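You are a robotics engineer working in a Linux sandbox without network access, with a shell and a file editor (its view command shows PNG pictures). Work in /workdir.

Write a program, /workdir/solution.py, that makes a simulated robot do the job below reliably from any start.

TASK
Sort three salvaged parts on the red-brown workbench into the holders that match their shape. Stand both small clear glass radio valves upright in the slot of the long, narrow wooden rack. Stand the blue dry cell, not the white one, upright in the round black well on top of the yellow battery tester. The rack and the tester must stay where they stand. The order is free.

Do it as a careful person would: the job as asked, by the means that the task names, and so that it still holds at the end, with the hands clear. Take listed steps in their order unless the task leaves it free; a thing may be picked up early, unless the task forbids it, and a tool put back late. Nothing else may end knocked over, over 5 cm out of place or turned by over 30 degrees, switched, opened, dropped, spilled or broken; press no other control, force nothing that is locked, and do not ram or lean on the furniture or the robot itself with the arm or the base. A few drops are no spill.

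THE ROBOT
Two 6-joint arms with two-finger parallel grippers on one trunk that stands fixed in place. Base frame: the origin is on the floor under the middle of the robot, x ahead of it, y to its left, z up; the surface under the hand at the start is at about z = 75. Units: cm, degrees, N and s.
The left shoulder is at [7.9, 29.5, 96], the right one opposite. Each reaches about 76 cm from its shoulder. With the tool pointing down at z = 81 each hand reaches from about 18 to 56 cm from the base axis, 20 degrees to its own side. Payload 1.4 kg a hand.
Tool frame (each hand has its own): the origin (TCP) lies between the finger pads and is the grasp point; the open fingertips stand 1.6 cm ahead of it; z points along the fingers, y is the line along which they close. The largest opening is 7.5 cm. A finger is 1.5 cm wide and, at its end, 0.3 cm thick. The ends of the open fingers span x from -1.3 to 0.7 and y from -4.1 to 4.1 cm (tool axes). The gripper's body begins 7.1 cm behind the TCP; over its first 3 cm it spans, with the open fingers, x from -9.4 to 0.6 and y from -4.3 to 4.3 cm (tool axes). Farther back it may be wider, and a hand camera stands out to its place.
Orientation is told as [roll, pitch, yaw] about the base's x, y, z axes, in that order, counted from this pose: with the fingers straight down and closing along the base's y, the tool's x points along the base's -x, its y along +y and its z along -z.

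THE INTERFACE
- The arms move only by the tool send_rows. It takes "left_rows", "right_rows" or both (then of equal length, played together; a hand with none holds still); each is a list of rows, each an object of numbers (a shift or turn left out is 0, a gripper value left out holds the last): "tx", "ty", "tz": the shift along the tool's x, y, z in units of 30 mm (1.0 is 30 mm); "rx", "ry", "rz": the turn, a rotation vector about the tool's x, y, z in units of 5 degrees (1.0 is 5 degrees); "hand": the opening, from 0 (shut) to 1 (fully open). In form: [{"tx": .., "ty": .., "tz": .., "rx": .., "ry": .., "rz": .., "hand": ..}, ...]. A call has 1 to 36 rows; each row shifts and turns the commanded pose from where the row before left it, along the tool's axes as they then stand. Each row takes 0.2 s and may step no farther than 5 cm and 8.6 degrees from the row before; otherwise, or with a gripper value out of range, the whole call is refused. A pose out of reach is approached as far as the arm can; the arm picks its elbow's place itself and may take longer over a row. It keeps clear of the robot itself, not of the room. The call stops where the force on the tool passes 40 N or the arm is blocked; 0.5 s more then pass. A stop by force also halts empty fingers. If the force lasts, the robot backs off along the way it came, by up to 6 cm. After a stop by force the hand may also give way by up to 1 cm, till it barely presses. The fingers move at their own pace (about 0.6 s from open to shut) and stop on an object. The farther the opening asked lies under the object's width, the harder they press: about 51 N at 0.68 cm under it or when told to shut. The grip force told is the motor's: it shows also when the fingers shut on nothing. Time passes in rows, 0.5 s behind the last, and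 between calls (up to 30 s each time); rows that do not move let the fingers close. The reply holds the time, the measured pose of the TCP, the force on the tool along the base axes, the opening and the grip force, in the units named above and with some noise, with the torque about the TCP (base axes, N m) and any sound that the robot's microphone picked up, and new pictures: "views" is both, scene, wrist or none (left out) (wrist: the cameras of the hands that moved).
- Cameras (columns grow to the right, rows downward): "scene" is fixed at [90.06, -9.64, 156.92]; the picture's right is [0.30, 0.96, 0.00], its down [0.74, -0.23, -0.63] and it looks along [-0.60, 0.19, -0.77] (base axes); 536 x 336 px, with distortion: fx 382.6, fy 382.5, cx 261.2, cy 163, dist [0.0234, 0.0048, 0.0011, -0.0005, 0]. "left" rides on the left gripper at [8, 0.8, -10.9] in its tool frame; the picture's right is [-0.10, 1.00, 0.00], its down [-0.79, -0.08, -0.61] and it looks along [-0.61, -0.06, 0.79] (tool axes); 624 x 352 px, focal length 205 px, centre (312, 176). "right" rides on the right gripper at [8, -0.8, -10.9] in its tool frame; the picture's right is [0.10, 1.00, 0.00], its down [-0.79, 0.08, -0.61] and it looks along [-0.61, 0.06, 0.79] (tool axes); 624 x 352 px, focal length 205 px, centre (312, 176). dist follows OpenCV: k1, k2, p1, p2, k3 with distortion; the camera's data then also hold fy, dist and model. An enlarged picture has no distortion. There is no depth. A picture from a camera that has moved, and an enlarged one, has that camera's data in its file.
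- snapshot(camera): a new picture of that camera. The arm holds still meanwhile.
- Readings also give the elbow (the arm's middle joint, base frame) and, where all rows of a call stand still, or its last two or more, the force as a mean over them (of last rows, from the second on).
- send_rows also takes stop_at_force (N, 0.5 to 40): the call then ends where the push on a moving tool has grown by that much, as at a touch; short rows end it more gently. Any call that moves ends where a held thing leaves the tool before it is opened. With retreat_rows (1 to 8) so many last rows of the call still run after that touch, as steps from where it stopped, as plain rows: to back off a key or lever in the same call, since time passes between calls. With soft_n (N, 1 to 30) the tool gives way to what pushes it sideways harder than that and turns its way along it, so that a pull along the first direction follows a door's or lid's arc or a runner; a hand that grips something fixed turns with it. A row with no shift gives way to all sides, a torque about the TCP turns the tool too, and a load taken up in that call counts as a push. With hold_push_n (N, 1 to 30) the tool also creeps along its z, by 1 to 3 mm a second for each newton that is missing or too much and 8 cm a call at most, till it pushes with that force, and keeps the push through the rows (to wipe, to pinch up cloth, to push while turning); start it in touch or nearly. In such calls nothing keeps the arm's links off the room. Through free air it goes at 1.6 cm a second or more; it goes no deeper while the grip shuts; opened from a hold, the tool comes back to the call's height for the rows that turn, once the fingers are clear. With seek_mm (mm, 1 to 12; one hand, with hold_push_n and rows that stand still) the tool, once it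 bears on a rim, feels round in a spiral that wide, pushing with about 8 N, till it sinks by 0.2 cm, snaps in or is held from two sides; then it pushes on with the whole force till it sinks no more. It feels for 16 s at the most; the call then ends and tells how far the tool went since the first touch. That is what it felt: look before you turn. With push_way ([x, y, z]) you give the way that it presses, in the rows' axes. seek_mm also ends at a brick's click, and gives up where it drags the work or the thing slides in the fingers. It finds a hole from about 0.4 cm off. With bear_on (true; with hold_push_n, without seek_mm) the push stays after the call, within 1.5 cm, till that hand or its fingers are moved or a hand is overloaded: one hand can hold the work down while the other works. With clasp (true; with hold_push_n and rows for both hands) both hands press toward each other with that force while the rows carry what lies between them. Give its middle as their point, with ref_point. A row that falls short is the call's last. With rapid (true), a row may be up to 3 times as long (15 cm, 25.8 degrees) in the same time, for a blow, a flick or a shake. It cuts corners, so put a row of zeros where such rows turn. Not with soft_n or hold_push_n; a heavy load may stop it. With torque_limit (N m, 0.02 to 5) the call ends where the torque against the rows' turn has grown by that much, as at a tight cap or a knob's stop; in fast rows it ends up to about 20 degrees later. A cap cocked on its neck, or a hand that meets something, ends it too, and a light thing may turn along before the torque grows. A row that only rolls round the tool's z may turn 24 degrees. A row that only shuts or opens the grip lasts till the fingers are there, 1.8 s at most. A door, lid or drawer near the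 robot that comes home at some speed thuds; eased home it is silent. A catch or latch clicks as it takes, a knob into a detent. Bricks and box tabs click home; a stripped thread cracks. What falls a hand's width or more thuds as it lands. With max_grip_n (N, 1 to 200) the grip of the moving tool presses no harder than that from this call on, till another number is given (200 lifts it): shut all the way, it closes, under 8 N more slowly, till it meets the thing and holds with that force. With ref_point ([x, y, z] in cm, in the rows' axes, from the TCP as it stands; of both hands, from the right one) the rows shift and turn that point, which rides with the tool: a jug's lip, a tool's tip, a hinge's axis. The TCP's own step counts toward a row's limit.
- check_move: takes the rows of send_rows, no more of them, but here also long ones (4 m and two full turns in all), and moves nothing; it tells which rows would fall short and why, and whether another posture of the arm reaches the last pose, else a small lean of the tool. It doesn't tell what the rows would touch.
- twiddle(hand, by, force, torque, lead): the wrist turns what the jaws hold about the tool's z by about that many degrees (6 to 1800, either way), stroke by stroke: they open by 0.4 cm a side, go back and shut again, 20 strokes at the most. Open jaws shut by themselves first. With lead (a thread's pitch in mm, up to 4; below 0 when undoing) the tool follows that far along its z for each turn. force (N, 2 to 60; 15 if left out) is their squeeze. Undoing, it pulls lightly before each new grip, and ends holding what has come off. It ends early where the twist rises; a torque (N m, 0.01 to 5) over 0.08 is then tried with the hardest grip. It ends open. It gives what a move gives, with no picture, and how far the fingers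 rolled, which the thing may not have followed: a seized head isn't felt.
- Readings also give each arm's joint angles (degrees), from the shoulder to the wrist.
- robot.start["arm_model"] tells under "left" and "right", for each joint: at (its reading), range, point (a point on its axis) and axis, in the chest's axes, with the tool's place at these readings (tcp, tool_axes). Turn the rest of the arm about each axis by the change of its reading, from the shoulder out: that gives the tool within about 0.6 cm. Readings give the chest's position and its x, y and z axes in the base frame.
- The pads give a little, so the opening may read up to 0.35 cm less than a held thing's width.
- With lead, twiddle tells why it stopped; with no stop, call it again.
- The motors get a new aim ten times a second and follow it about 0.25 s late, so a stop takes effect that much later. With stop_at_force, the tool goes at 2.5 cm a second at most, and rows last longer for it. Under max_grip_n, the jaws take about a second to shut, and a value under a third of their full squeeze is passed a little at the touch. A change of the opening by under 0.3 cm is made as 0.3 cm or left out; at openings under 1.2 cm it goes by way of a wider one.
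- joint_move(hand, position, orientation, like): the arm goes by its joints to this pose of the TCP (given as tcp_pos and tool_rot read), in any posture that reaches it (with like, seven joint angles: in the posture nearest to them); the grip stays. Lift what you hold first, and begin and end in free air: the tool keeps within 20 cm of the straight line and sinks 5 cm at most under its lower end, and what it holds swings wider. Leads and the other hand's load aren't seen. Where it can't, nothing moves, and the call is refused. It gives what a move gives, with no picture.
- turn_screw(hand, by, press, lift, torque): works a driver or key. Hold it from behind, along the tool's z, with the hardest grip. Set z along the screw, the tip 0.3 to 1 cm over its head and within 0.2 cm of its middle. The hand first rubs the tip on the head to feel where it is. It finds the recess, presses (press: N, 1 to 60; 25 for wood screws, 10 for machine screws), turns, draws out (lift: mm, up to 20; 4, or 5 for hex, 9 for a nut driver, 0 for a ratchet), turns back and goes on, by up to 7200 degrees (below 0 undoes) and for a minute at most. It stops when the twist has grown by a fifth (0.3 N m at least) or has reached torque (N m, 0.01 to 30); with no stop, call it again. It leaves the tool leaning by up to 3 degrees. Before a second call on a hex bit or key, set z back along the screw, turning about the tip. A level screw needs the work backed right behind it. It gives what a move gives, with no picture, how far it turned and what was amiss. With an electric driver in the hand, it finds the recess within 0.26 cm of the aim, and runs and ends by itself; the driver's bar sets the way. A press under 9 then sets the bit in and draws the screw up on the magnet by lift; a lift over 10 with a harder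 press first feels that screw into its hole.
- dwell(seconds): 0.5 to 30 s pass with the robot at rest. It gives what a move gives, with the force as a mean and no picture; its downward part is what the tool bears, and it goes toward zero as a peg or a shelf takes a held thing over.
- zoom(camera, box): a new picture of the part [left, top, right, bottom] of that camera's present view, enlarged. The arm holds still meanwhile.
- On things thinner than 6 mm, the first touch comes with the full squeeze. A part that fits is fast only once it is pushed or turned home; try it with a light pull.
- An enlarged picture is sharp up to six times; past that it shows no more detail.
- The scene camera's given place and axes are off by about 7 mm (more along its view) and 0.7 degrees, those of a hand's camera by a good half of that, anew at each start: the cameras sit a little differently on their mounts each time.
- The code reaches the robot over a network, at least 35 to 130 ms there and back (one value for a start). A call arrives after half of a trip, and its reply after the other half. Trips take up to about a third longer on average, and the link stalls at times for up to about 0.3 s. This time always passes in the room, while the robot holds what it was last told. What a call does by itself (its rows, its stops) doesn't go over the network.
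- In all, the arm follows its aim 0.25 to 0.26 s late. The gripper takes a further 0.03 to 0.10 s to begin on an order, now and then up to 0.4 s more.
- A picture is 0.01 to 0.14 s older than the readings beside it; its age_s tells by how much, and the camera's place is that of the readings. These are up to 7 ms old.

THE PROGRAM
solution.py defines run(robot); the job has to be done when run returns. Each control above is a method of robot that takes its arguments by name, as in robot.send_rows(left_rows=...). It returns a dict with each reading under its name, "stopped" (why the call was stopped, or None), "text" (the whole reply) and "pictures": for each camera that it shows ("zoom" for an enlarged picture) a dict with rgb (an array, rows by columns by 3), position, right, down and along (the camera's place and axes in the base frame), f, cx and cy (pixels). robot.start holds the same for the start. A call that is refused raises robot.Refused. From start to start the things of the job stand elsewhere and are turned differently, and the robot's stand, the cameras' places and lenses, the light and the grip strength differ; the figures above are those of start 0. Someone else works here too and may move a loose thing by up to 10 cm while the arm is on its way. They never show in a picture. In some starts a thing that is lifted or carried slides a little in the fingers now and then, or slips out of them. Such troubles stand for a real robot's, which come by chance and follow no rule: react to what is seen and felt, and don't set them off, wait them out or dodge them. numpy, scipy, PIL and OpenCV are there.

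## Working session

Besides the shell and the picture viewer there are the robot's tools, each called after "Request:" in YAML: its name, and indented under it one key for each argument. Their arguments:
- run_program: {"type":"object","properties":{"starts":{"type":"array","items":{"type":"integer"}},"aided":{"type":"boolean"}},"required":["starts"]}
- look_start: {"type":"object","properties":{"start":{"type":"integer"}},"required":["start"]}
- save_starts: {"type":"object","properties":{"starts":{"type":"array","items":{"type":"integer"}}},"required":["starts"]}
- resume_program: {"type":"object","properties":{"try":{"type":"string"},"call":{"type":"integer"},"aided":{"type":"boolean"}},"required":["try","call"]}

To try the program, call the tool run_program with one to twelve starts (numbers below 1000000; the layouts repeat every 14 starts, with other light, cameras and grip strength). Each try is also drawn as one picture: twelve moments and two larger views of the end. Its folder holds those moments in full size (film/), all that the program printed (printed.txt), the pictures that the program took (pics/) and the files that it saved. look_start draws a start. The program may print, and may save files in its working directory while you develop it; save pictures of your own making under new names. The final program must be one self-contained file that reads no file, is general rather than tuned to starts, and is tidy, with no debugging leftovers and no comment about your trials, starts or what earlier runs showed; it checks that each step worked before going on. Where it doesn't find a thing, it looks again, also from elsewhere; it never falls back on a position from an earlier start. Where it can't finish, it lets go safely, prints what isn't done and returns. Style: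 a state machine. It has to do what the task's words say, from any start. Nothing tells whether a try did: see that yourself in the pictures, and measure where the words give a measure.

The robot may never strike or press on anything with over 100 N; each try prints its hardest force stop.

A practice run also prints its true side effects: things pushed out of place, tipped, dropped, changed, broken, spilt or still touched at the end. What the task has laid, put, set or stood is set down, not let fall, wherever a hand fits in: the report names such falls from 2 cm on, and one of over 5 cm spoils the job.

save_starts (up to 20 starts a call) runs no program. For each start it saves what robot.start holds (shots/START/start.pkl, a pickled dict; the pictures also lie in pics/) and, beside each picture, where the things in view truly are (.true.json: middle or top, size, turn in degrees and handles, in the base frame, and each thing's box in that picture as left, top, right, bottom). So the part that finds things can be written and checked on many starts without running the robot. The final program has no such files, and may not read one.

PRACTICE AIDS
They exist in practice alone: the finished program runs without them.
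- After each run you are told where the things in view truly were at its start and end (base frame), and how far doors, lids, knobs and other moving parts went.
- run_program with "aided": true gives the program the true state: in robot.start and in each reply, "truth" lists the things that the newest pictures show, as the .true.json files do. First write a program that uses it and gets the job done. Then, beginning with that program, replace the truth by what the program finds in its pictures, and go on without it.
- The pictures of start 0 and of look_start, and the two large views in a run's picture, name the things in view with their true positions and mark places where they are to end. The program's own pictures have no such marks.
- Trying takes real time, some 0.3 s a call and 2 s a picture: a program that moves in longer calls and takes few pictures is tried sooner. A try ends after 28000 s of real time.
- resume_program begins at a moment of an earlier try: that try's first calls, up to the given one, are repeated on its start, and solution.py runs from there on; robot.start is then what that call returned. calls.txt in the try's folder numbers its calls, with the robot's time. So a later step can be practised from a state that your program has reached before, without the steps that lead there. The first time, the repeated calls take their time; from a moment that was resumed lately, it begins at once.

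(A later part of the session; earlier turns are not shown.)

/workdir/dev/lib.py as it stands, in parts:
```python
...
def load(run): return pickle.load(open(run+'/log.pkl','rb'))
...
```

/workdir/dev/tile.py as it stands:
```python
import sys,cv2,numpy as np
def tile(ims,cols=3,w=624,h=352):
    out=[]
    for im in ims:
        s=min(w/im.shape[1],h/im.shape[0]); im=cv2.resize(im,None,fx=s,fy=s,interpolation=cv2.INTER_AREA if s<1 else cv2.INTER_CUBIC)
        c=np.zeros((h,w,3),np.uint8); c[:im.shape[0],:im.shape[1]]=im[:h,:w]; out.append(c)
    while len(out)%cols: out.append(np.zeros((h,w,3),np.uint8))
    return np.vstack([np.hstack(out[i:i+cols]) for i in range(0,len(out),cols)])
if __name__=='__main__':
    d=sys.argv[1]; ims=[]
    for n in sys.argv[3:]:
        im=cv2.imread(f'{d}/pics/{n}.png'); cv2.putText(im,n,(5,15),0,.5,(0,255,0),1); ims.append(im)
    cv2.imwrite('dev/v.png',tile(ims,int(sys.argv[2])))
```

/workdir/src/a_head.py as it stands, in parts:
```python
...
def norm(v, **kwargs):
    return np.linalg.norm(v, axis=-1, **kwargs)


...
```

```bash
cd /workdir; cat src/f_plan.py src/g_job.py
```

```text
# ---------------------------------------------------------------- choosing arm, lean and seat

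LEANS = (20, 25, 30, 35, 40, 44, 48, 52, 56)
SPARE_OPENING = 2.6
CAMERA_BALL = (8.0, 0.0, -10.9, 2.4)


def gripper_balls(opening):
    """Balls that cover the fingers, the palm and the camera: rows of tool x, y, z and radius."""
    finger = np.array([(0.5, 0.15, 1.4, 0.2), (-0.5, 0.15, 1.4, 0.2), (0.3, 0.3, 0, 0.35), (-1.3, 0.3, 0, 0.35),
                       (0.2, 0.5, -2, 0.5), (0, 0.8, -4, 0.8), (-0.4, 1.0, -6.5, 1.1)]) + [0, opening / 2, 0, 0]
    body = [(-1, y, -8.5, 1.7) for y in (-3, 0, 3)] + [(4, 0, -12, 1.2), CAMERA_BALL]
    return np.vstack([finger, finger * [1, -1, 1, 1], body])


def gaps(points, posts):
    """The distance of each point from each post."""
    aside = norm(points[:, None, :2] - posts[:, :2]) - posts[:, 2]
    return np.hypot(np.maximum(aside, 0), np.maximum(points[:, None, 2] - posts[:, 3], 0))


@dataclass
class Stance:
    """A tool pose for taking or setting a part, and how awkward it is."""

    cost: float
    pose: Pose = None


@dataclass
class Plan:
    cost: float
    arm: Arm = None
    part: Thing = None
    pick: Pose = None
    holder: Thing = None
    seat: np.ndarray = None  # where the part's foot is to stand, in the holder's axes
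    place: Pose = None


def cheapest(options):
    return min(options, key=lambda option: option.cost, default=Plan(np.inf))


class Planner:
    def __init__(self, arms, things, failed):
        self.arms, self.things, self.failed = arms, things, failed

    def obstacles(self, part):
        bench = np.array([[0, 0, 1e3, BENCH_Z]])
        return [bench] + [thing.posts() for thing in self.things if thing is not part]

    def stance(self, arm, kind, foot, lean, opening, obstacles):
        """The least awkward way to hold an upright part at `foot` with this lean."""
        balls, posts = gripper_balls(opening), np.vstack(obstacles)
        groups = np.cumsum([0] + [len(o) for o in obstacles[:-1]])
        options = [Stance(np.inf)]
        for swing in span(60, 12):
            pose = Pose(foot + kind.grip_height * UP, tool_rotation(arm.linkage.bearing(foot) + swing, lean))
            slack = min(arm.linkage.slack(pose.shifted(rise * UP)) for rise in (0, 8))
            if slack < 0.5:
                continue
            room = np.minimum.reduceat((gaps(pose(balls[:, :3]), posts) - balls[:, 3:]).min(0), groups)
            if room.min() < 0.3:
                continue
            sight = np.linspace(pose(CAMERA_BALL[:3]), foot + 2 * UP, 10)
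            cost = (np.sum(3 * np.maximum(2.2 - room, 0) ** 2) + (max(6.5 - slack, 0) / 2) ** 2
                    + 3 * max(1.5 - gaps(sight, posts[posts[:, 3] > foot[2] + 3]).min(initial=9), 0)
                    + (swing / 40) ** 2 + ((lean - 24) / 25) ** 2
                    + sum(4 for side, old in self.failed
                          if side == arm.side and np.all(abs(difference(old, pose)) < [3, 3, 3, 8, 8, 8])))
            options.append(Stance(cost, pose))
        return cheapest(options)

    def move(self, part, targets, others):
        """The best way to carry a part to one of the targets: holder, seat and added cost."""
        kind, obstacles, plans = part.kind, self.obstacles(others), []
        for arm, lean in product(self.arms, LEANS):
            pick = self.stance(arm, kind, part.pose.p, lean, 2 * kind.radius + SPARE_OPENING, obstacles)
            for holder, seat, extra in targets if pick.pose else ():
                place = self.stance(arm, kind, holder.pose(seat), lean, 2 * kind.radius + 1, obstacles)
                plans.append(Plan(pick.cost + place.cost + extra, arm, part, pick.pose, holder, seat, place.pose))
        return cheapest(plans)

    def seats(self, kind):
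        """The free seats of the holder for this kind of part."""
        seats = []
        for holder in (thing for thing in self.things if thing.kind is HOLDER_OF[kind]):
            taken = [thing.pose.p for thing in self.things if thing.kind is kind and within(holder, thing.pose.p)]
            for along in span(6, 1.5) if holder.kind.length else [0.0]:
                seat = np.array([along, 0, holder.kind.floor])
                room = min((norm(holder.pose(seat) - p) for p in taken), default=99)
                if room > 4.2:
                    seats.append((holder, seat, 0.1 * abs(abs(along) - 3) + 0.3 * max(7 - room, 0)))
        return seats

    def direct(self, part):
        return self.move(part, self.seats(part.kind), part)

    def relay(self, part, spots):
        """A first leg to a bare spot, from which the part is easier to bring to its holder."""
        seats = self.seats(part.kind)
        if not seats:
            return Plan(np.inf)
        goal, posts = seats[0][0].pose.p, np.vstack(self.obstacles(part)[1:])
        spots = spots[gaps(spots, posts).min(1) > 5]
        far = [max(min(norm(spot - arm.linkage.base) for arm in self.arms if
                       norm(p - arm.linkage.base) <= min(norm(p - a.linkage.base) for a in self.arms))
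                   for p in (part.pose.p, goal)) for spot in spots]
        plans = []
        for spot in spots[np.argsort(far)[:6]]:
            onward = self.move(Thing(part.kind, Pose(spot)), seats[::2], part).cost
            plans.append(self.move(part, [(Thing(SPOT, Pose(spot)), np.zeros(3), onward + 5)], part))
        return cheapest(plans)


def within(holder, point):
    """Whether a point lies over a holder's opening."""
    x, y, _ = holder.pose.inverse()(point)
    return np.hypot(max(abs(x) - holder.kind.length / 2, 0), y) < holder.kind.radius - 0.6


def lookout(pose, target, height):
    """A pose over `pose`, drawn back till the hand camera has the target well in view."""
    raised = Pose(np.r_[pose.p[:2], height], pose.R)
    eye, ahead = raised(CAMERA_BALL[:3]), unit(pose.axis * [1, 1, 0])
    steepest = np.arccos(-pose.axis[2]) + np.radians(10)
    return raised.shifted(-ahead * np.clip((eye - target)[2] * np.tan(steepest) - (target - eye) @ ahead, 0, 14))


# ---------------------------------------------------------------- the state machine

GRIP_FORCE = 15
GATE = 0.35  # the height over the rim at which a part is centred
MOST_SETBACKS = 10


class State(Enum):
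    SURVEY = auto()
    SEARCH = auto()
    PLAN = auto()
    APPROACH = auto()
    GRASP = auto()
    CARRY = auto()
    INSERT = auto()
    PUT_BACK = auto()
    RELEASE = auto()
    FINISH = auto()
    END = auto()


class Job:
    """Each state is the method of its name, and returns the state that follows."""

    def __init__(self, robot):
        self.arms = [Arm(robot, side) for side in ("left", "right")]
        self.scene = Camera(robot, "scene")
        places = grid(np.arange(14, 84, BLOCK), span(64, BLOCK), [BENCH_Z])
        self.places = places[np.min([norm((places - arm.linkage.base)[:, :2]) for arm in self.arms], 0) < 76]
        self.holders, self.loose, self.placed, self.clutter = [], [], [], []
        self.bare = np.zeros((0, 3))
        self.failed, self.setbacks = [], 0
        self.plan_now = Plan(np.inf)
        self.seen = self.held = self.target = None

    def run(self):
        state = State.SURVEY
        while state is not State.END:
            state = getattr(self, state.name.lower())()

    # ---- finding things

    def missing(self, kind):
        return WANTED[kind] - sum(thing.kind is kind for thing in self.holders + self.loose + self.placed)

    def take_stock(self, camera, loose):
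        """Add what a camera shows of the things that are still missing."""
        view = camera.overview(self.places)
        for kind in WANTED:
            if self.missing(kind) > 0:
                group = self.loose if kind in HOLDER_OF else self.holders
                found = recognise(kind, camera, view, self.places, self.missing(kind), self.placed + self.loose, loose)
                group += found
        return view

    def survey(self):
        for arm in self.arms:
            arm.park()
        if self.setbacks > MOST_SETBACKS or len(self.placed) == 3:
            return State.FINISH
        self.loose = []
        view = self.take_stock(self.scene, loose=False)
        if not self.clutter:
            self.clutter = recognise(WHITE_CELL, self.scene, view, self.places, 1, self.loose)
            ring = [is_bench(*view.colours(place + drum(3.5, 0, 0))).mean() for place in self.places]
            self.bare = self.places[(np.array(ring) > 0.9) & view.inside(view.project(self.places), 40)]
        return State.SEARCH if any(self.missing(kind) > 0 for kind in WANTED) else State.PLAN

    def search(self):
        """Look over the bench with the hand cameras."""
        for arm, bearing in product(self.arms, (-25, 15, -60)):
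            if any(self.missing(kind) > 0 for kind in WANTED):
                for other in self.arms:
                    if other is not arm:
                        other.park()
                yaw = bearing * arm.sign
                arm.travel(Pose(arm.linkage.base + turn(yaw * UP) @ [35, 0, 1], tool_rotation(yaw, 22)),
                           opening=FULL_OPENING, step=2.0, rest=10)
                self.take_stock(arm, loose=True)
        return State.PLAN

    def plan(self):
        planner = Planner(self.arms, self.holders + self.loose + self.placed + self.clutter, self.failed)
        plan = cheapest(planner.direct(part) for part in self.loose)
        if plan.cost > 14:
            plan = cheapest([plan] + [planner.relay(part, self.bare) for part in self.loose])
        self.plan_now = plan
        return State.APPROACH if plan.cost < np.inf else State.FINISH

    def setback(self, pose=None):
        """Count a step that failed, and shun its pose from now on."""
        self.setbacks += 1
        if pose is not None:
            self.failed.append((self.plan_now.arm.side, pose))
        return State.SURVEY

    # ---- taking a part

    def sight(self, kind, pose, reach, hide=(), **leeway):
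        """Look for a thing with the working hand's camera; None if it is not there."""
        view = self.plan_now.arm.look(pose(kind.hull(reach)))
        for points in hide:
            view.hide(points)
        turns = grid([0], [0], [-4, 0, 4]) if kind.length and reach > 2 else [(0, 0, 0)]
        match = view.seek(kind.shape, pose, reach, turns, **leeway)
        return match.pose if match.score > kind.least_score and kind.looks_right(view, match.pose) else None

    def approach(self):
        plan = self.plan_now
        arm, kind = plan.arm, plan.part.kind
        for other in self.arms:
            if other is not arm:
                other.park()
        if not arm.travel(lookout(plan.pick, plan.part.pose.p, CRUISE_Z), opening=2 * kind.radius + SPARE_OPENING, rest=8):
            return self.setback(plan.pick)
        arm.calibrate()
        self.seen = self.sight(kind, plan.part.pose, 4.0)
        return State.GRASP if self.seen else self.setback()

    def grasp(self):
        plan = self.plan_now
        arm, kind = plan.arm, plan.part.kind
        over = Pose(self.seen([0, 0, kind.height + 2.6]), plan.pick.R)
        if not arm.travel(Pose(np.r_[over.p[:2], max(arm.pose.p[2], over.p[2])], over.R), over, rest=8):
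            return self.setback(plan.pick)
        for attempt in range(9):
            self.seen = self.sight(kind, self.seen, 1.0 if attempt else 2.0)
            if not self.seen:
                return self.setback()
            offset = self.seen([0, 0, kind.grip_height]) - arm.pose.p
            aside, along = offset @ arm.pose.R[:, 1], offset @ self.seen.axis
            if abs(aside) < 0.13 and abs(along) < 0.22 and norm(offset) < 0.35:
                break
            across = offset - along * self.seen.axis
            descent = max(along, -2.2) if norm(across) < 0.7 else max(along, 0)
            if not arm.nudge(arm.pose.p, across + descent * self.seen.axis, plan.pick.R):
                return self.setback(plan.pick)
        if norm(offset) > 0.6:
            return self.setback(plan.pick)
        self.held = arm.pose.inverse() @ self.seen
        self.held.p[1] -= self.held([0, 0, kind.grip_height])[1]
        arm.grip(0, max_grip_n=GRIP_FORCE)
        if not self.holding():
            arm.grip(2 * kind.radius + SPARE_OPENING)
            return self.setback(plan.pick)
        return State.CARRY

    # ---- carrying it and setting it down

    def holding(self):
        return abs(self.plan_now.arm.opening - 2 * self.plan_now.part.kind.radius + 0.1) < 0.45

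    def watch_part(self, sunk=0.0):
        """Renew the part's pose in the hand; `sunk` is how much of its foot a holder hides."""
        arm, kind = self.plan_now.arm, self.plan_now.part.kind
        view = arm.look((arm.pose @ self.held)(kind.hull(1.0)))
        pose = arm.pose @ self.held
        if sunk > 0:
            view.hide(pose(drum(kind.radius + 0.25, -0.3, sunk)))
        match = view.fit(kind.shape, pose, 0.08, 0.7, 0.12)
        if sunk <= 0:
            tilts = np.outer(span(12, 6) if match.score > 0.5 else span(36, 6), arm.pose.R[:, 1])
            fresh = view.seek(kind.shape, pose, 0.8 if match.score > 0.5 else 1.8, tilts, shift_sd=1.0)
            match = fresh if fresh.score > match.score + 0.04 else match
        if match.score > 0.8 * kind.least_score:
            self.held = arm.pose.inverse() @ match.pose

    def blind_spots(self):
        """What the part and the fingers hide from the hand camera."""
        arm = self.plan_now.arm
        finger = np.array([(0.9, -0.1, 1.8), (0.9, 0.5, 1.8), (0.9, 2.2, -6.5), (-3, -0.1, -2), (-7, -0.1, -6.5)])
        fingers = [arm.pose((finger + [0, arm.opening / 2, 0]) * [1, side, 1]) for side in (-1, 1)]
        return fingers + [(arm.pose @ self.held)(self.plan_now.part.kind.hull(0.12))]

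    def watch_holder(self):
        holder = self.target
        if holder.kind.shape:
            view = self.plan_now.arm.look(holder.pose(holder.kind.hull(1.0)))
            for points in self.blind_spots():
                view.hide(points)
            match = view.fit(holder.kind.shape, holder.pose, 0.4, 1.0, 3 * holder.kind.shape.grain)
            fresh = view.seek(holder.kind.shape, holder.pose, 1.0, shift_sd=1.0, tilt_sd=2.0)
            match = fresh if fresh.score > match.score + 0.04 else match
            holder.pose = match.pose
            return match.score > 0.8 * holder.kind.least_score
        return True

    def upright(self, foot, rotation):
        """The tool pose near `rotation` at which the held part stands upright at `foot`."""
        lean = np.cross(rotation @ self.held.axis, self.target.pose.axis)
        rotation = turn(unit(lean) * max(np.degrees(np.arcsin(norm(lean))) - 1.5, 0)) @ rotation
        return Pose(foot - rotation @ self.held.p, rotation)

    def carry(self):
        plan = self.plan_now
        arm, kind = plan.arm, plan.part.kind
        route = np.linspace(plan.pick.p, plan.place.p, 20)
        tops = [top for thing in self.placed for x, y, _, top in thing.posts() if norm(route[:, :2] - (x, y)).min() < 16]
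        height = max(tops + [BENCH_Z + VALVE.height]) + 2.8 + kind.grip_height + max(self.seen.p[2] - BENCH_Z, 0)
        arrived = arm.nudge(arm.pose.p, UP, plan.pick.R) and arm.rise(height)
        if self.holding():
            self.watch_part()
            height += max(-(arm.pose.R @ self.held.p)[2] - kind.grip_height, 0)
            arrived = arm.travel(lookout(plan.place, plan.holder.pose(plan.seat), height), rest=8)
        if not self.holding():
            return self.setback()
        self.watch_part()
        self.target = Thing(plan.holder.kind, plan.holder.pose)
        if plan.holder.kind.shape:
            self.target.pose = self.sight(plan.holder.kind, plan.holder.pose, 4.0, self.blind_spots())
        if not (arrived and self.target.pose):
            return State.PUT_BACK
        return State.INSERT

    def insert(self):
        plan = self.plan_now
        return State.RELEASE if self.lower(plan.seat, plan.place.R) else (
            State.PUT_BACK if self.holding() else self.setback())

    def put_back(self):
        """Stand the part where it was taken from."""
        plan = self.plan_now
        self.setback(plan.place)
        plan.arm.rise(CRUISE_Z + 1)
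        self.target = Thing(SPOT, Pose(self.seen.p))
        self.lower(np.zeros(3), plan.pick.R)
        return State.RELEASE

    def lower(self, seat, rotation):
        """Bring the held part over a seat of the target and lower it till it stands there."""
        arm, holder = self.plan_now.arm, self.target
        rim, depth = holder.kind.height, holder.kind.height - holder.kind.floor
        free = np.array([1.0 if holder.kind.length else 0.0, 0.0])
        start = self.upright(holder.pose(np.r_[seat[:2], rim + 2.5]), rotation)
        if not arm.travel(Pose(np.r_[start.p[:2], max(arm.pose.p[2], start.p[2])], start.R), start, rest=8):
            return False
        bias, height, drop, pressed, misses = np.zeros(3), None, 0.0, 0.0, 0
        for _ in range(60):
            if not self.holding():
                return False
            self.watch_part(0.0 if height is None or not depth else drop - height + 0.05)
            if not self.watch_holder() and (height is None or height > -0.5):
                return False
            foot = (arm.pose @ self.held).p + bias
            local = holder.pose.inverse()(foot) - np.r_[seat[:2], rim]
            miss = local[:2] - np.clip(local[:2], -free, free)
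            if height is not None:
                pressed = max(pressed + drop - (height - local[2]) - 0.08, 0) if drop > 0 else 0.0
            height = local[2]
            if pressed > 0.55 or (depth and height < -depth - 0.25):
                arm.send([arm.pose.shifted(0.8 * pressed * UP)] * 2)
                if height < -0.55 * depth or not depth:
                    return True
                misses += 1
                if misses > 6:
                    return False
                sight = unit(foot - (arm.pose @ arm.true_mount).p)
                bias += sight * np.clip(height, -0.3, 0.3) / max(-sight @ holder.pose.axis, 0.4)
                miss, drop, pressed = np.zeros(2), -0.6, 0.0
            elif not depth:
                drop = 0.45
            elif height > GATE + 0.25:
                drop = min(height - GATE, 1.0)
            elif height > -0.2 and norm(miss) > holder.kind.tolerance:
                drop = min(height - GATE + 0.15, 0.0)
            else:
                drop = 0.55 if height > -depth + 0.5 else 0.35
            arm.nudge(foot, holder.pose.R @ np.r_[-miss, -drop], self.upright(foot, start.R).R)
        return False

    def release(self):
        plan = self.plan_now
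        arm, kind, holder = plan.arm, plan.part.kind, self.target
        standing = arm.pose @ self.held
        arm.grip(2 * kind.radius + 1.2)
        arm.nudge(arm.pose.p, 1.2 * holder.pose.axis, arm.pose.R)
        arm.travel(arm.pose.shifted(3 * UP))
        if holder.kind is not SPOT:
            view = arm.look(standing(kind.hull(1.5)))
            view.hide(standing(drum(kind.radius + 0.3, -0.4, holder.kind.height - holder.kind.floor)))
            match = view.seek(kind.shape, standing, 1.0, shift_sd=0.5, tilt_sd=5.0)
            if match.score > 0.85 * kind.least_score and match.pose.axis @ holder.pose.axis > 0.95:
                self.placed.append(Thing(kind, Pose(plan.holder.pose(holder.pose.inverse()(standing.p)))))
            else:
                self.setback(plan.place)
        return State.SURVEY

    def finish(self):
        for arm in self.arms:
            arm.park()
        for kind, holder in HOLDER_OF.items():
            left = WANTED[kind] - sum(thing.kind is kind for thing in self.placed)
            if left:
                print(f"Not done: {left} x {kind.name} is not in the {holder.name}.")
        return State.END


def run(robot):
    Job(robot).run()
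```

```bash
cd /workdir; cat dev/build.sh dev/rec.py dev/dbg.py dev/lib.py; ls dev runs
```

```text
#!/bin/sh
cd /workdir
if [ "$1" = clean ]; then cat src/*.py > solution.py; else cat src/*.py dev/rec.py dev/dbg.py > solution.py; fi
python3 -c "exec(compile(open('solution.py').read(),'s','exec'),{'__name__':'__main__'})" && wc -l solution.py


class Recorder:
    Refused = None
    def __init__(s, robot):
        s.r = robot; s.start = robot.start; s.log = [('start', {}, robot.start)]; s.Refused = robot.Refused; s.tag = ''
    def __getattr__(s, n):
        def call(**k):
            r = getattr(s.r, n)(**k); s.log.append((s.tag or n, k, {a: b for a, b in r.items() if a != 'text' or r.get('stopped')})); return r
        return call
    def save(s):
        import pickle; pickle.dump(s.log, open('log.pkl', 'wb'))


# ======== debugging tail
import pickle, traceback, time as _time
np.set_printoptions(precision=2, suppress=True, linewidth=200)
TR = []; FITS = []; RB = [None]
def T(*a):
    r = RB[0]; t = next((x[2]['time'] for x in r.log[::-1] if 'time' in x[2]), 0)
    TR.append(f"[{len(r.log)-1:3d} {t:5.0f}] " + " ".join(f"{x:.2f}" if isinstance(x, (float, np.floating)) else str(x) for x in a))
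def _wrap(cls, name, after=None, before=None):
    f = getattr(cls, name)
    def g(s, *a, **k):
        if before: before(s, *a, **k)
        r = f(s, *a, **k)
        if after: after(s, r, *a, **k)
        return r
    setattr(cls, name, g)
STATES = []
for _st in State:
    if _st is not State.END:
        def _b(s, _n=_st.name): RB[0].tag = _n; STATES.append(_n); T('==', _n)
        _wrap(Job, _st.name.lower(), before=_b)
def _tilt(R, ref=UP): return float(np.degrees(np.arccos(np.clip(R[:, 2] @ ref, -1, 1))))
def _sname(shape): return {id(VALVE_SHAPE): 'valve', id(CELL_SHAPE): 'cell', id(WELL_SHAPE): 'well', id(RACK_SHAPE): 'rack'}.get(id(shape), 'fingers')
_depth = [0]
def _pre(s, *a, **k): _depth[0] += 1
def _rec(kind):
    def after(s, r, shape, pose, *a, **k):
        if kind == 'seek': _depth[0] -= 1
        if _depth[0] == 0 and s.size[0] < 700:
            FITS.append((len(RB[0].log) - 1, kind, _sname(shape), r.score, r.pose.p, r.pose.R, s.camera.p, s.camera.R, pose.p, pose.R, np.packbits(s.hidden)))
            T('      ', kind, _sname(shape), r.score, r.pose.p, 'd', r.pose.p - pose.p, 'tilt', _tilt(r.pose.R))
    return after
_wrap(View, 'seek', _rec('seek'), _pre); _wrap(View, 'fit', _rec('fit'))
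def _plan(s, r):
    p = s.plan_now
    T('  things', [(t.kind.name, t.pose.p.round(1).tolist()) for t in s.holders + s.loose + s.placed + s.clutter])
    if p.arm: T('  plan', p.cost, p.arm.side, p.part.kind.name, p.part.pose.p, '->', p.holder.kind.name, p.holder.pose(p.seat), 'lean', _tilt(-p.pick.R))
_wrap(Job, 'plan', _plan)
_wrap(Arm, 'travel', lambda s, r, *g, **k: T('   travel', s.side, r, g[-1].p, 'err', s.pose.p - g[-1].p))
_p0 = [None]
def _nb(s, *a): _p0[0] = s.pose
_wrap(Arm, 'nudge', lambda s, r, point, shift, R: T('   nudge', r, shift, 'got', s.pose(_p0[0].inverse()(point)) - point, 'F', np.array(RB[0].log[-1][2][s.side + '_force'])), _nb)
_wrap(Arm, 'grip', lambda s, r, *a, **k: T('   grip', a, s.opening))
_wrap(Arm, 'calibrate', lambda s, r: T('   calib', s.calibrated, difference(s.true_mount, s.mount)))
def _held(s, r, *a): T('    held', s.held.p, 'sunk', a, 'open', s.plan_now.arm.opening)
_wrap(Job, 'watch_part', _held)
_run = run
def run(robot):
    RB[0] = r = Recorder(robot); t0 = _time.process_time()
    try: _run(r)
    except Exception:
        TR.append(traceback.format_exc()); print(traceback.format_exc()[-400:])
    T('end cpu', _time.process_time() - t0)
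    print(' '.join(n[:3] for n in STATES if n not in ('PLAN',)), len(r.log), 'calls')
    open('trace.txt', 'w').write('\n'.join(TR) + '\n'); pickle.dump(FITS, open('fits.pkl', 'wb')); r.save()
import sys,pickle,glob,re,os,time
sys.path.insert(0,'/workdir/dev')
src=''.join(open(f).read() for f in sorted(glob.glob('/workdir/src/*.py')))
exec(compile(src,'core','exec'))
from tile import tile
np.set_printoptions(precision=2,suppress=True,linewidth=200)
OLD=sorted(glob.glob('/workdir/runs/003_*')+glob.glob('/workdir/runs/006_*'))
def load(run): return pickle.load(open(run+'/log.pkl','rb'))
def foot(t):
    return np.array(t['centre'])-[0,0,(t['foot_top_z'][1]-t['foot_top_z'][0])/2]
def draw(view,items,k=1,text='',crop=None):
    im=cv2.resize(view.rgb[:,:,::-1].astype(np.uint8),None,fx=k,fy=k,interpolation=cv2.INTER_CUBIC)
    for j,(shape,pose) in enumerate(items):
        for u in view.trace(shape,pose,.12 if isinstance(shape,Lathe) else .4)[1]:
            cv2.circle(im,tuple(int(a) for a in ((u+.5)*k-.5)*8),8 if k>1 else 5,[(0,255,0),(255,0,255),(255,255,0),(255,255,255)][j%4],-1,cv2.LINE_AA,3)
    if crop is not None:
        u=view.project(crop[0])*k; w,h=crop[1:]; im=cv2.getRectSubPix(im,(w,h),tuple(float(a) for a in u))
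    cv2.putText(im,text,(3,13),0,.45,(0,0,0),3);cv2.putText(im,text,(3,13),0,.45,(255,255,255),1); return im
def save(ims,cols,name='v'): cv2.imwrite(f'/workdir/dev/{name}.png',tile(ims,cols,ims[0].shape[1],ims[0].shape[0]))
def reading(L,i):
    while 'left_tcp_pos' not in L[i][2]: i-=1
    return L[i][2]
def toolR(rpy): return Rotation.from_euler('xyz',rpy,degrees=True).as_matrix()@np.diag([-1.,1,-1])
def things(L,name,key='centre'):
    for tag,k,r in L:
        c=[t for t in r.get('truth',[]) if t['name']==name and key in t]
        if c: return c
dev:
base.py
build.sh
calls.pkl
ch.py
dbg.py
e1.py
e2.py
exp2.py
exp3.py
fit_cell.pkl
fit_rack.pkl
fit_valve.pkl
fit_well.pkl
held.pkl
ins.py
ins2.py
jk.py
kin.py
lib.py
m0.png
m1.png
m2.png
m3.png
mont.py
pic.py
plot.py
rec.py
rel.py
rel_cell.pkl
rel_valve.pkl
show.py
t.py
t1.py
t10.py
t11.py
t12.py
t13.py
t14.py
t15.py
t16.py
t17.py
t18.py
t19.py
t2.py
t20.py
t21.py
t22.py
t23.py
t24.py
t25.py
t26.py
t27.py
t28.py
t3.py
t4.py
t5.py
t6.py
t7.py
t8.py
t9.py
tile.py
tr.py
truecam.py
v.png

runs:
002_start0
003_start0
003_start4
004_start4
005_start4
006_start15
006_start16
006_start17
006_start19
006_start20
006_start21
006_start22
006_start23
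006_start24
006_start25
006_start26
006_start27
007_start15
008_start15
009_start0
010_start0
011_start0
012_start1
012_start2
012_start3
012_start4
012_start5
012_start6
012_start7
013_start10
013_start11
013_start12
013_start13
013_start8
013_start9
014_start9
```

View /workdir/start0/pics/000_scene.png

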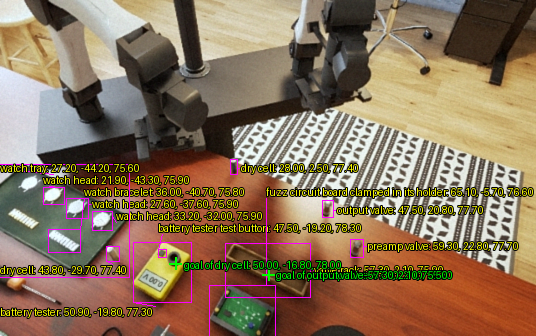

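```bash
cd /workdir; cp -r src src_v1; cat dev/ins.py dev/ins2.py dev/pic.py; sed -n 1,75p runs/013_start10/trace.txt | cut -c1-170; ls runs/013_start10; nproc
```

```text
# per insertion: true foot relative to true holder at each step; usage ins.py [-v] runs...
from lib import *
args=sys.argv[1:]; V='-v' in args; args=[a for a in args if a!='-v']
def find(L,i,names,near=None):
    for j in range(i,max(i-6,-1),-1):
        c=[t for t in L[j][2].get('truth',[]) if t['name'] in names]
        if c: return c if near is None else [min(c,key=lambda t:norm(np.array(t['centre'])-near))]
    return []
for run in [r for a in args for r in sorted(glob.glob('/workdir/runs/'+a),key=lambda s:(s.split('_')[0],int(s.split('start')[1])))]:
    L=load(run); out=[]
    w0=things(L,'battery tester well','top')[0]; r0=things(L,'valve rack','top')[0]
    i=0
    while i<len(L):
        if L[i][0] not in('INSERT','PUT_BACK'): i+=1; continue
        j=i
        while j<len(L) and L[j][0]==L[i][0]: j+=1
        side=[k for k in L[i][1] if k.endswith('_rows')][0][:-5]
        cell=reading(L,i)[side+'_grip_width']<1.7
        rows=[]; Fz=[]; 
        for k in range(i,j):
            r=L[k][2]
            if side+'_tcp_pos' in r and k+2<len(L):
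                tcp=np.array(r[side+'_tcp_pos']); p=find(L,k+2,('dry cell',) if cell else('preamp valve','output valve'),tcp)
                h=[t for t in find(L,k+2,('battery tester well',) if cell else ('valve rack',)) if 'top' in t]
                Fz.append(r[side+'_force'][2])
                if p and h:
                    p,h=p[0],h[0]; d=turn(-h['yaw']*UP)@(np.array(p['centre'])-h['top'])
                    rows.append((k,np.hypot(*d[:2]) if cell else d[1],p['foot_top_z'][0]-(79.6 if cell else 76.8),p['tilt'],np.array(h['top']),h['yaw'],r[side+'_tool_rot']))
        if rows:
            mv=norm(rows[-1][4]-rows[0][4])
            out.append(f"{'c' if cell else 'v'}{side[0]}{'' if L[i][0]=='INSERT' else 'P'} n={len(Fz):2d} F={max(Fz):4.1f} z={rows[-1][2]:4.1f} tilt={rows[-1][3]:2.0f} mv={mv:.1f}")
            if V:
                for r in rows: print('   ',r[0],f'{r[1]:.2f} {r[2]:.1f} t{r[3]}',r[4],r[5],r[6])
        i=j
    print(os.path.basename(run).ljust(14),' | '.join(out))
# one insertion in detail: ins2.py run first last
from lib import *
run='/workdir/runs/'+sys.argv[1]; L=load(run); a,b=int(sys.argv[2]),int(sys.argv[3])
F=pickle.load(open(run+'/fits.pkl','rb')); tr=open(run+'/trace.txt').read().split('\n')
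prev=None
for k in range(a,b):
    keys=[x for x in L[k][1] if x.endswith('_rows')]
    if not keys: continue
    side=keys[0][:-5]; r=L[k][2]; J=np.array(r[side+'_joint angles'])[[0,1,3,4,5,6]]
    best=lambda i:max([f for f in F if f[0]==i],key=lambda f:f[3],default=None)
    p,h=best(k+1),best(k+2); est=''
    if p and h: e=(p[4]-h[4])@h[5]; est=f'est {e[0]:5.2f} {e[1]:5.2f} {e[2]-1.6:5.2f}'
    n=[t for t in tr if t.startswith(f'[{k:3d} ') and 'nudge' in t]
    n=re.sub(r' +',' ',n[0].split('True')[1]).replace('[ ','[') if n else ''
    print(k,n.split(' F')[0].ljust(46),est,'dJ',(J-prev).round(1) if prev is not None else J,'Fz',r[side+'_force'][2])
    prev=J
# usage: pic.py run call call ... : annotated zoom pictures
from lib import *
run='/workdir/runs/'+sys.argv[1]; L=load(run); F=pickle.load(open(run+'/fits.pkl','rb'))
SH={'valve':VALVE_SHAPE,'cell':CELL_SHAPE,'well':WELL_SHAPE,'rack':RACK_SHAPE}
ims=[]
for a in sys.argv[2:]:
    plain=a.endswith('p'); i=int(a.rstrip('p'))
    v=View(L[i][2]['pictures']['zoom']); items=[]; txt=f'{i} {L[i][0]}'
    fs=[f for f in F if f[0]==i and f[2] in SH]
    if fs:
        f=max(fs,key=lambda f:f[3]); v.camera=Pose(f[6],f[7]); txt+=f' {f[2]} {f[3]:.2f}'
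        if not plain: items=[(SH[f[2]],Pose(f[4],f[5]))]
    im=draw(v,items,1,txt); ims.append(cv2.resize(im,(420,int(420*im.shape[0]/im.shape[1])),interpolation=cv2.INTER_AREA))
save(ims,3)
[  0     0] == SURVEY
[  1     2]    travel left True [ 28.    37.98 100.  ] err [-0.16  0.04 -0.06]
[  2     6]    travel right True [ 28.   -38.02 100.  ] err [-0.09  0.04 -0.09]
[ 11     6]        fit rack 0.93 [61.83 -3.09 74.91] d [-0.   -0.02 -0.02] tilt 0.09
[ 12     6]        fit well 0.91 [ 54.59 -21.94  77.95] d [0.01 0.05 0.08] tilt 0.51
[ 13     6]        fit valve 0.65 [51.17  5.66 75.15] d [0.02 0.01 0.06] tilt 0.67
[ 14     6]        fit valve 0.58 [58.92 17.97 75.09] d [0.   0.01 0.05] tilt 0.54
[ 15     6]        fit cell 0.80 [38.27 -7.16 75.15] d [0.07 0.08 0.13] tilt 0.77
[ 16     6]        fit cell 0.84 [ 48.55 -34.75  75.26] d [0.06 0.2  0.21] tilt 0.72
[ 16     6] == PLAN
[ 16     6]   things [('rack', [61.8, -3.1, 75.0]), ("tester's well", [54.6, -21.9, 78.0]), ('valve', [51.2, 5.7, 75.0]), ('valve', [58.9, 18.0, 75.0]), ('blue cell', [38
[ 16     6]   plan 6.00 right valve [51.17  5.66 75.  ] -> rack [59.72 -5.22 75.5 ] lean 44.00
[ 16     6] == APPROACH
[ 18    26]    travel right True [45.12  0.88 88.  ] err [-0.14 -0.42  0.37]
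[ 19    26]        seek fingers 0.84 [44.64  0.06 88.32] d [-0.34 -0.41 -0.06] tilt 136.29
[ 19    26]    calib True [-0.41  0.11  0.32  0.13 -0.02 -0.21]
[ 20    26]        seek valve 0.65 [49.84  8.1  75.66] d [-1.32  2.43  0.66] tilt 2.13
[ 20    26] == GRASP
[ 21    33]    travel right True [50.1   7.94 83.76] err [0.41 0.61 0.65]
[ 22    33]        seek valve 0.67 [49.75  8.06 75.55] d [-0.09 -0.04 -0.11] tilt 2.62
[ 23    35]    nudge True [-0.47 -0.75 -0.01] got [-0.56 -0.72 -0.2 ] F [-3.6 -3.8 -0.3]
[ 24    35]        seek valve 0.68 [49.81  7.98 75.57] d [ 0.06 -0.08  0.02] tilt 2.53
[ 25    37]    nudge True [ 0.05 -0.03 -2.2 ] got [-0.   -0.08 -1.9 ] F [-2.1 -2.4  0.8]
[ 26    37]        seek valve 0.67 [49.87  7.87 75.57] d [ 0.06 -0.11 -0.  ] tilt 2.67
[ 27    39]    nudge True [ 0.08  0.   -2.21] got [ 0.07 -0.05 -2.18] F [-3.6 -3.   1.1]
[ 28    39]        seek valve 0.65 [49.9   7.77 75.56] d [ 0.03 -0.1  -0.01] tilt 2.60
[ 29    40]    nudge True [ 0.01  0.   -0.76] got [ 0.08  0.05 -0.65] F [-2.2 -1.2  2.5]
[ 30    40]        seek valve 0.69 [49.93  7.71 75.56] d [ 0.03 -0.06 -0.  ] tilt 2.60
[ 31    43]    grip (0,) 2.02
[ 31    43] == CARRY
[ 32    45]    nudge True [0. 0. 1.] got [-0.22 -0.18  0.66] F [-2.5 -3.  -0.1]
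[ 33    47]    travel right True [50.06  7.69 87.66] err [-0.26 -0.26 -1.79]
[ 34    47]        fit valve 0.62 [49.28  7.1  81.98] d [-0.11 -0.15 -0.01] tilt 5.09
[ 34    47]        seek valve 0.66 [49.23  7.04 82.01] d [-0.16 -0.21  0.02] tilt 5.18
[ 34    47]     held [2.85 0.16 2.7 ] sunk () open 2.02
[ 35    53]    travel right True [53.69 -8.01 87.72] err [0.03 0.31 0.54]
[ 36    53]        fit valve 0.67 [53.51 -7.61 84.35] d [-0.01  0.    0.  ] tilt 4.11
[ 36    53]        seek valve 0.68 [53.48 -7.62 84.37] d [-0.04 -0.01  0.03] tilt 4.82
[ 36    53]     held [2.85 0.17 2.69] sunk () open 2.02
[ 37    53]        seek rack 0.88 [61.06 -0.93 75.53] d [-0.77  2.16  0.53] tilt 2.11
[ 37    53] == INSERT
[ 38    59]    travel right True [59.11 -3.23 83.66] err [ 0.19 -0.18  1.69]
[ 39    59]        fit valve 0.69 [59.14 -3.3  81.4 ] d [ 0. -0. -0.] tilt 4.57
[ 39    59]        seek valve 0.69 [59.14 -3.29 81.39] d [ 0.01 -0.   -0.01] tilt 4.12
[ 39    59]     held [2.85 0.16 2.69] sunk (0.0,) open 2.02
[ 40    59]        fit rack 0.82 [60.81 -0.67 75.39] d [-0.25  0.26 -0.14] tilt 2.13
[ 40    59]        seek rack 0.82 [60.81 -0.67 75.38] d [-0.25  0.26 -0.14] tilt 2.24
[ 41    61]    nudge True [-0.4   0.45 -0.99] got [-0.38  0.41 -1.15] F [-2.4 -1.3  1.7]
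[ 42    61]        fit valve 0.70 [58.75 -2.88 80.22] d [-0. -0. -0.] tilt 4.05
[ 42    61]        seek valve 0.70 [58.74 -2.88 80.23] d [-0.01 -0.01  0.  ] tilt 4.21
[ 42    61]     held [2.86 0.16 2.69] sunk (np.float64(-3.262795808927388),) open 2.02
[ 43    61]        fit rack 0.79 [60.79 -0.69 75.37] d [-0.02 -0.01 -0.02] tilt 2.21
[ 43    61]        seek rack 0.81 [60.87 -0.62 75.36] d [ 0.06  0.06 -0.03] tilt 2.12
[ 44    62]    nudge True [-0.02  0.06 -1.  ] got [-0.17 -0.03 -1.23] F [-4.  -2.2  1.1]
[ 45    62]        fit valve 0.71 [58.58 -2.91 79.  ] d [-0. -0.  0.] tilt 3.43
[ 45    62]        seek valve 0.71 [58.58 -2.91 79.01] d [-0.01 -0.01  0.01] tilt 3.53
[ 45    62]     held [2.86 0.16 2.69] sunk (np.float64(-2.0914062114762775),) open 2.02
[ 46    62]        fit rack 0.81 [60.8  -0.71 75.4 ] d [ 0.01 -0.02  0.03] tilt 2.32
[ 46    62]        seek rack 0.81 [60.94 -0.57 75.38] d [0.15 0.11 0.01] tilt 2.15
[ 47    64]    nudge True [ 0.05 -0.01 -1.  ] got [ 0.17  0.08 -0.83] F [-1.7 -2.1  0.8]
[ 48    64]        fit valve 0.72 [58.74 -2.8  78.18] d [-0. -0.  0.] tilt 3.57
[ 48    64]        seek valve 0.72 [58.73 -2.8  78.18] d [-0.   -0.    0.01] tilt 3.66
[ 48    64]     held [2.86 0.16 2.68] sunk (np.float64(-0.8510904426166319),) open 2.02
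[ 49    64]        fit rack 0.81 [60.8  -0.73 75.37] d [ 0.01 -0.02 -0.03] tilt 2.36
[ 49    64]        seek rack 0.81 [60.7  -0.82 75.38] d [-0.1  -0.11 -0.02] tilt 2.62
[ 50    66]    nudge True [ 0.02  0.01 -0.75] got [ 0.02  0.02 -0.86] F [-2.1 -1.   1.2]
[ 51    66]        fit valve 0.72 [58.78 -2.79 77.32] d [ 0. -0.  0.] tilt 3.43
[ 51    66]        seek valve 0.72 [58.77 -2.79 77.33] d [-0.   -0.    0.01] tilt 3.51
[ 51    66]     held [2.85 0.15 2.68] sunk (np.float64(-0.3),) open 2.02
[ 52    66]        fit rack 0.84 [60.88 -0.73 75.35] d [ 0.08 -0.01 -0.01] tilt 2.36
[ 52    66]        seek rack 0.84 [60.88 -0.73 75.35] d [ 0.08 -0.01 -0.01] tilt 2.43
[ 53    67]    nudge True [ 0.03 -0.01 -0.55] got [-0.11 -0.11 -0.72] F [-5.8 -3.7  0.3]
[ 54    67]        fit valve 0.68 [58.72 -2.88 76.58] d [ 0.03  0.01 -0.01] tilt 2.78
[ 54    67]     held [2.83 0.15 2.71] sunk (np.float64(0.3469086964555658),) open 2.02
[ 55    67]        fit rack 0.85 [60.89 -0.76 75.35] d [ 0.   -0.02 -0.01] tilt 2.41
calls.txt
film
film.png
fits.pkl
log.pkl
pics
printed.txt
solution.py
trace.txt
2
```

```bash
cd /workdir; ls shots | tr '\n' ' '; ls shots/0/pics; cat > dev/t30.py <<'E'
from lib import *
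import json,collections
H=collections.defaultdict(list); 
for s in range(14):
    T={}
    for f in glob.glob(f'/workdir/shots/{s}/pics/*.true.json'):
        d=json.load(open(f)); d=d if isinstance(d,list) else d.get('things',d)
        for t in d:
            if 'centre' in t: T[(t['name'],tuple(t['centre']))]=t
    for (n,c),t in T.items(): H[n].append((round(t['foot_top_z'][1]-75,1),t.get('size')))
    v=[np.array(c) for (n,c) in T if 'valve' in n and 'rack' not in n]; c=[np.array(c) for (n,c) in T if n=='dry cell']
    print(s,'valves',np.round(norm(v[0]-v[1]),1) if len(v)>1 else None,'cells',np.round(norm(c[0]-c[1]),1) if len(c)>1 else None,[x[:2].round(0).tolist() for x in v+c])
for n,h in H.items(): print(n,len(h),max(x[0] for x in h),h[0][1])
E
python3 dev/t30.py
```

```text
0 1 10 11 12 13 14 15 16 17 18 19 2 3 4 5 6 7 8 9 000_left.json
000_left.png
000_left.true.json
000_right.json
000_right.png
000_right.true.json
000_scene.json
000_scene.png
000_scene.true.jsonTraceback (most recent call last):
  File "/workdir/dev/t30.py", line 10, in <module>
    for (n,c),t in T.items(): H[n].append((round(t['foot_top_z'][1]-75,1),t.get('size')))
                                                 ~^^^^^^^^^^^^^^
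KeyError: 'foot_top_z'
```

```bash
cd /workdir; sed -i "s/if 'centre' in t: T/if 'centre' in t and 'foot_top_z' in t: T/" dev/t30.py; python3 dev/t30.py
```

```text
0 valves 12.0 cells 35.9 [[59.0, 23.0], [48.0, 21.0], [28.0, 2.0], [44.0, -30.0]]
1 valves 18.5 cells 18.3 [[47.0, 20.0], [45.0, 1.0], [40.0, -10.0], [47.0, -26.0]]
2 valves 11.6 cells 29.0 [[50.0, 2.0], [39.0, -2.0], [32.0, -5.0], [40.0, -33.0]]
3 valves 9.5 cells 17.0 [[52.0, 14.0], [48.0, 5.0], [42.0, -10.0], [47.0, -26.0]]
4 valves 24.7 cells 14.2 [[71.0, 17.0], [47.0, 18.0], [42.0, -13.0], [47.0, -26.0]]
5 valves 8.1 cells 16.4 [[56.0, 24.0], [55.0, 16.0], [40.0, -10.0], [51.0, -23.0]]
6 valves 5.3 cells 22.2 [[49.0, 9.0], [46.0, 5.0], [48.0, -15.0], [44.0, -37.0]]
7 valves 11.6 cells 31.3 [[54.0, 20.0], [47.0, 10.0], [33.0, -3.0], [40.0, -33.0]]
8 valves 8.9 cells 29.6 [[53.0, 7.0], [53.0, 16.0], [51.0, -4.0], [47.0, -33.0]]
9 valves 13.0 cells None [[32.0, 7.0], [36.0, -5.0], [64.0, -13.0]]
10 valves 14.6 cells 29.4 [[58.0, 20.0], [50.0, 7.0], [37.0, -6.0], [47.0, -33.0]]
11 valves 15.0 cells 32.3 [[69.0, 17.0], [55.0, 12.0], [52.0, 6.0], [47.0, -26.0]]
12 valves 24.0 cells 28.6 [[72.0, 14.0], [49.0, 7.0], [33.0, -7.0], [51.0, -30.0]]
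13 valves 33.0 cells 28.5 [[68.0, 11.0], [43.0, -11.0], [47.0, -8.0], [44.0, -37.0]]
preamp valve 14 5.5 [2.1, 2.1, 5.5]
output valve 14 5.5 [2.1, 2.1, 5.5]
dry cell 27 4.9 [1.4, 1.4, 4.9]
battery tester 13 4.6 [7.5, 11.0, 4.6]
watch head 40 1.4 [3.8, 4.8, 0.9]
valve rack 11 1.8 [19.0, 4.0, 1.8]
watch bracelet 20 1.1 [2.0, 8.4, 0.6]
watch tray 12 1.2 [36.0, 17.0, 1.2]
fuzz circuit board clamped in its holder 7 3.2 [11.0, 8.0, 3.2]
cross screwdriver 1 3.1 [20.4, 3.4, 3.1]
single record 1 0.2 [17.5, 17.5, 0.2]
```

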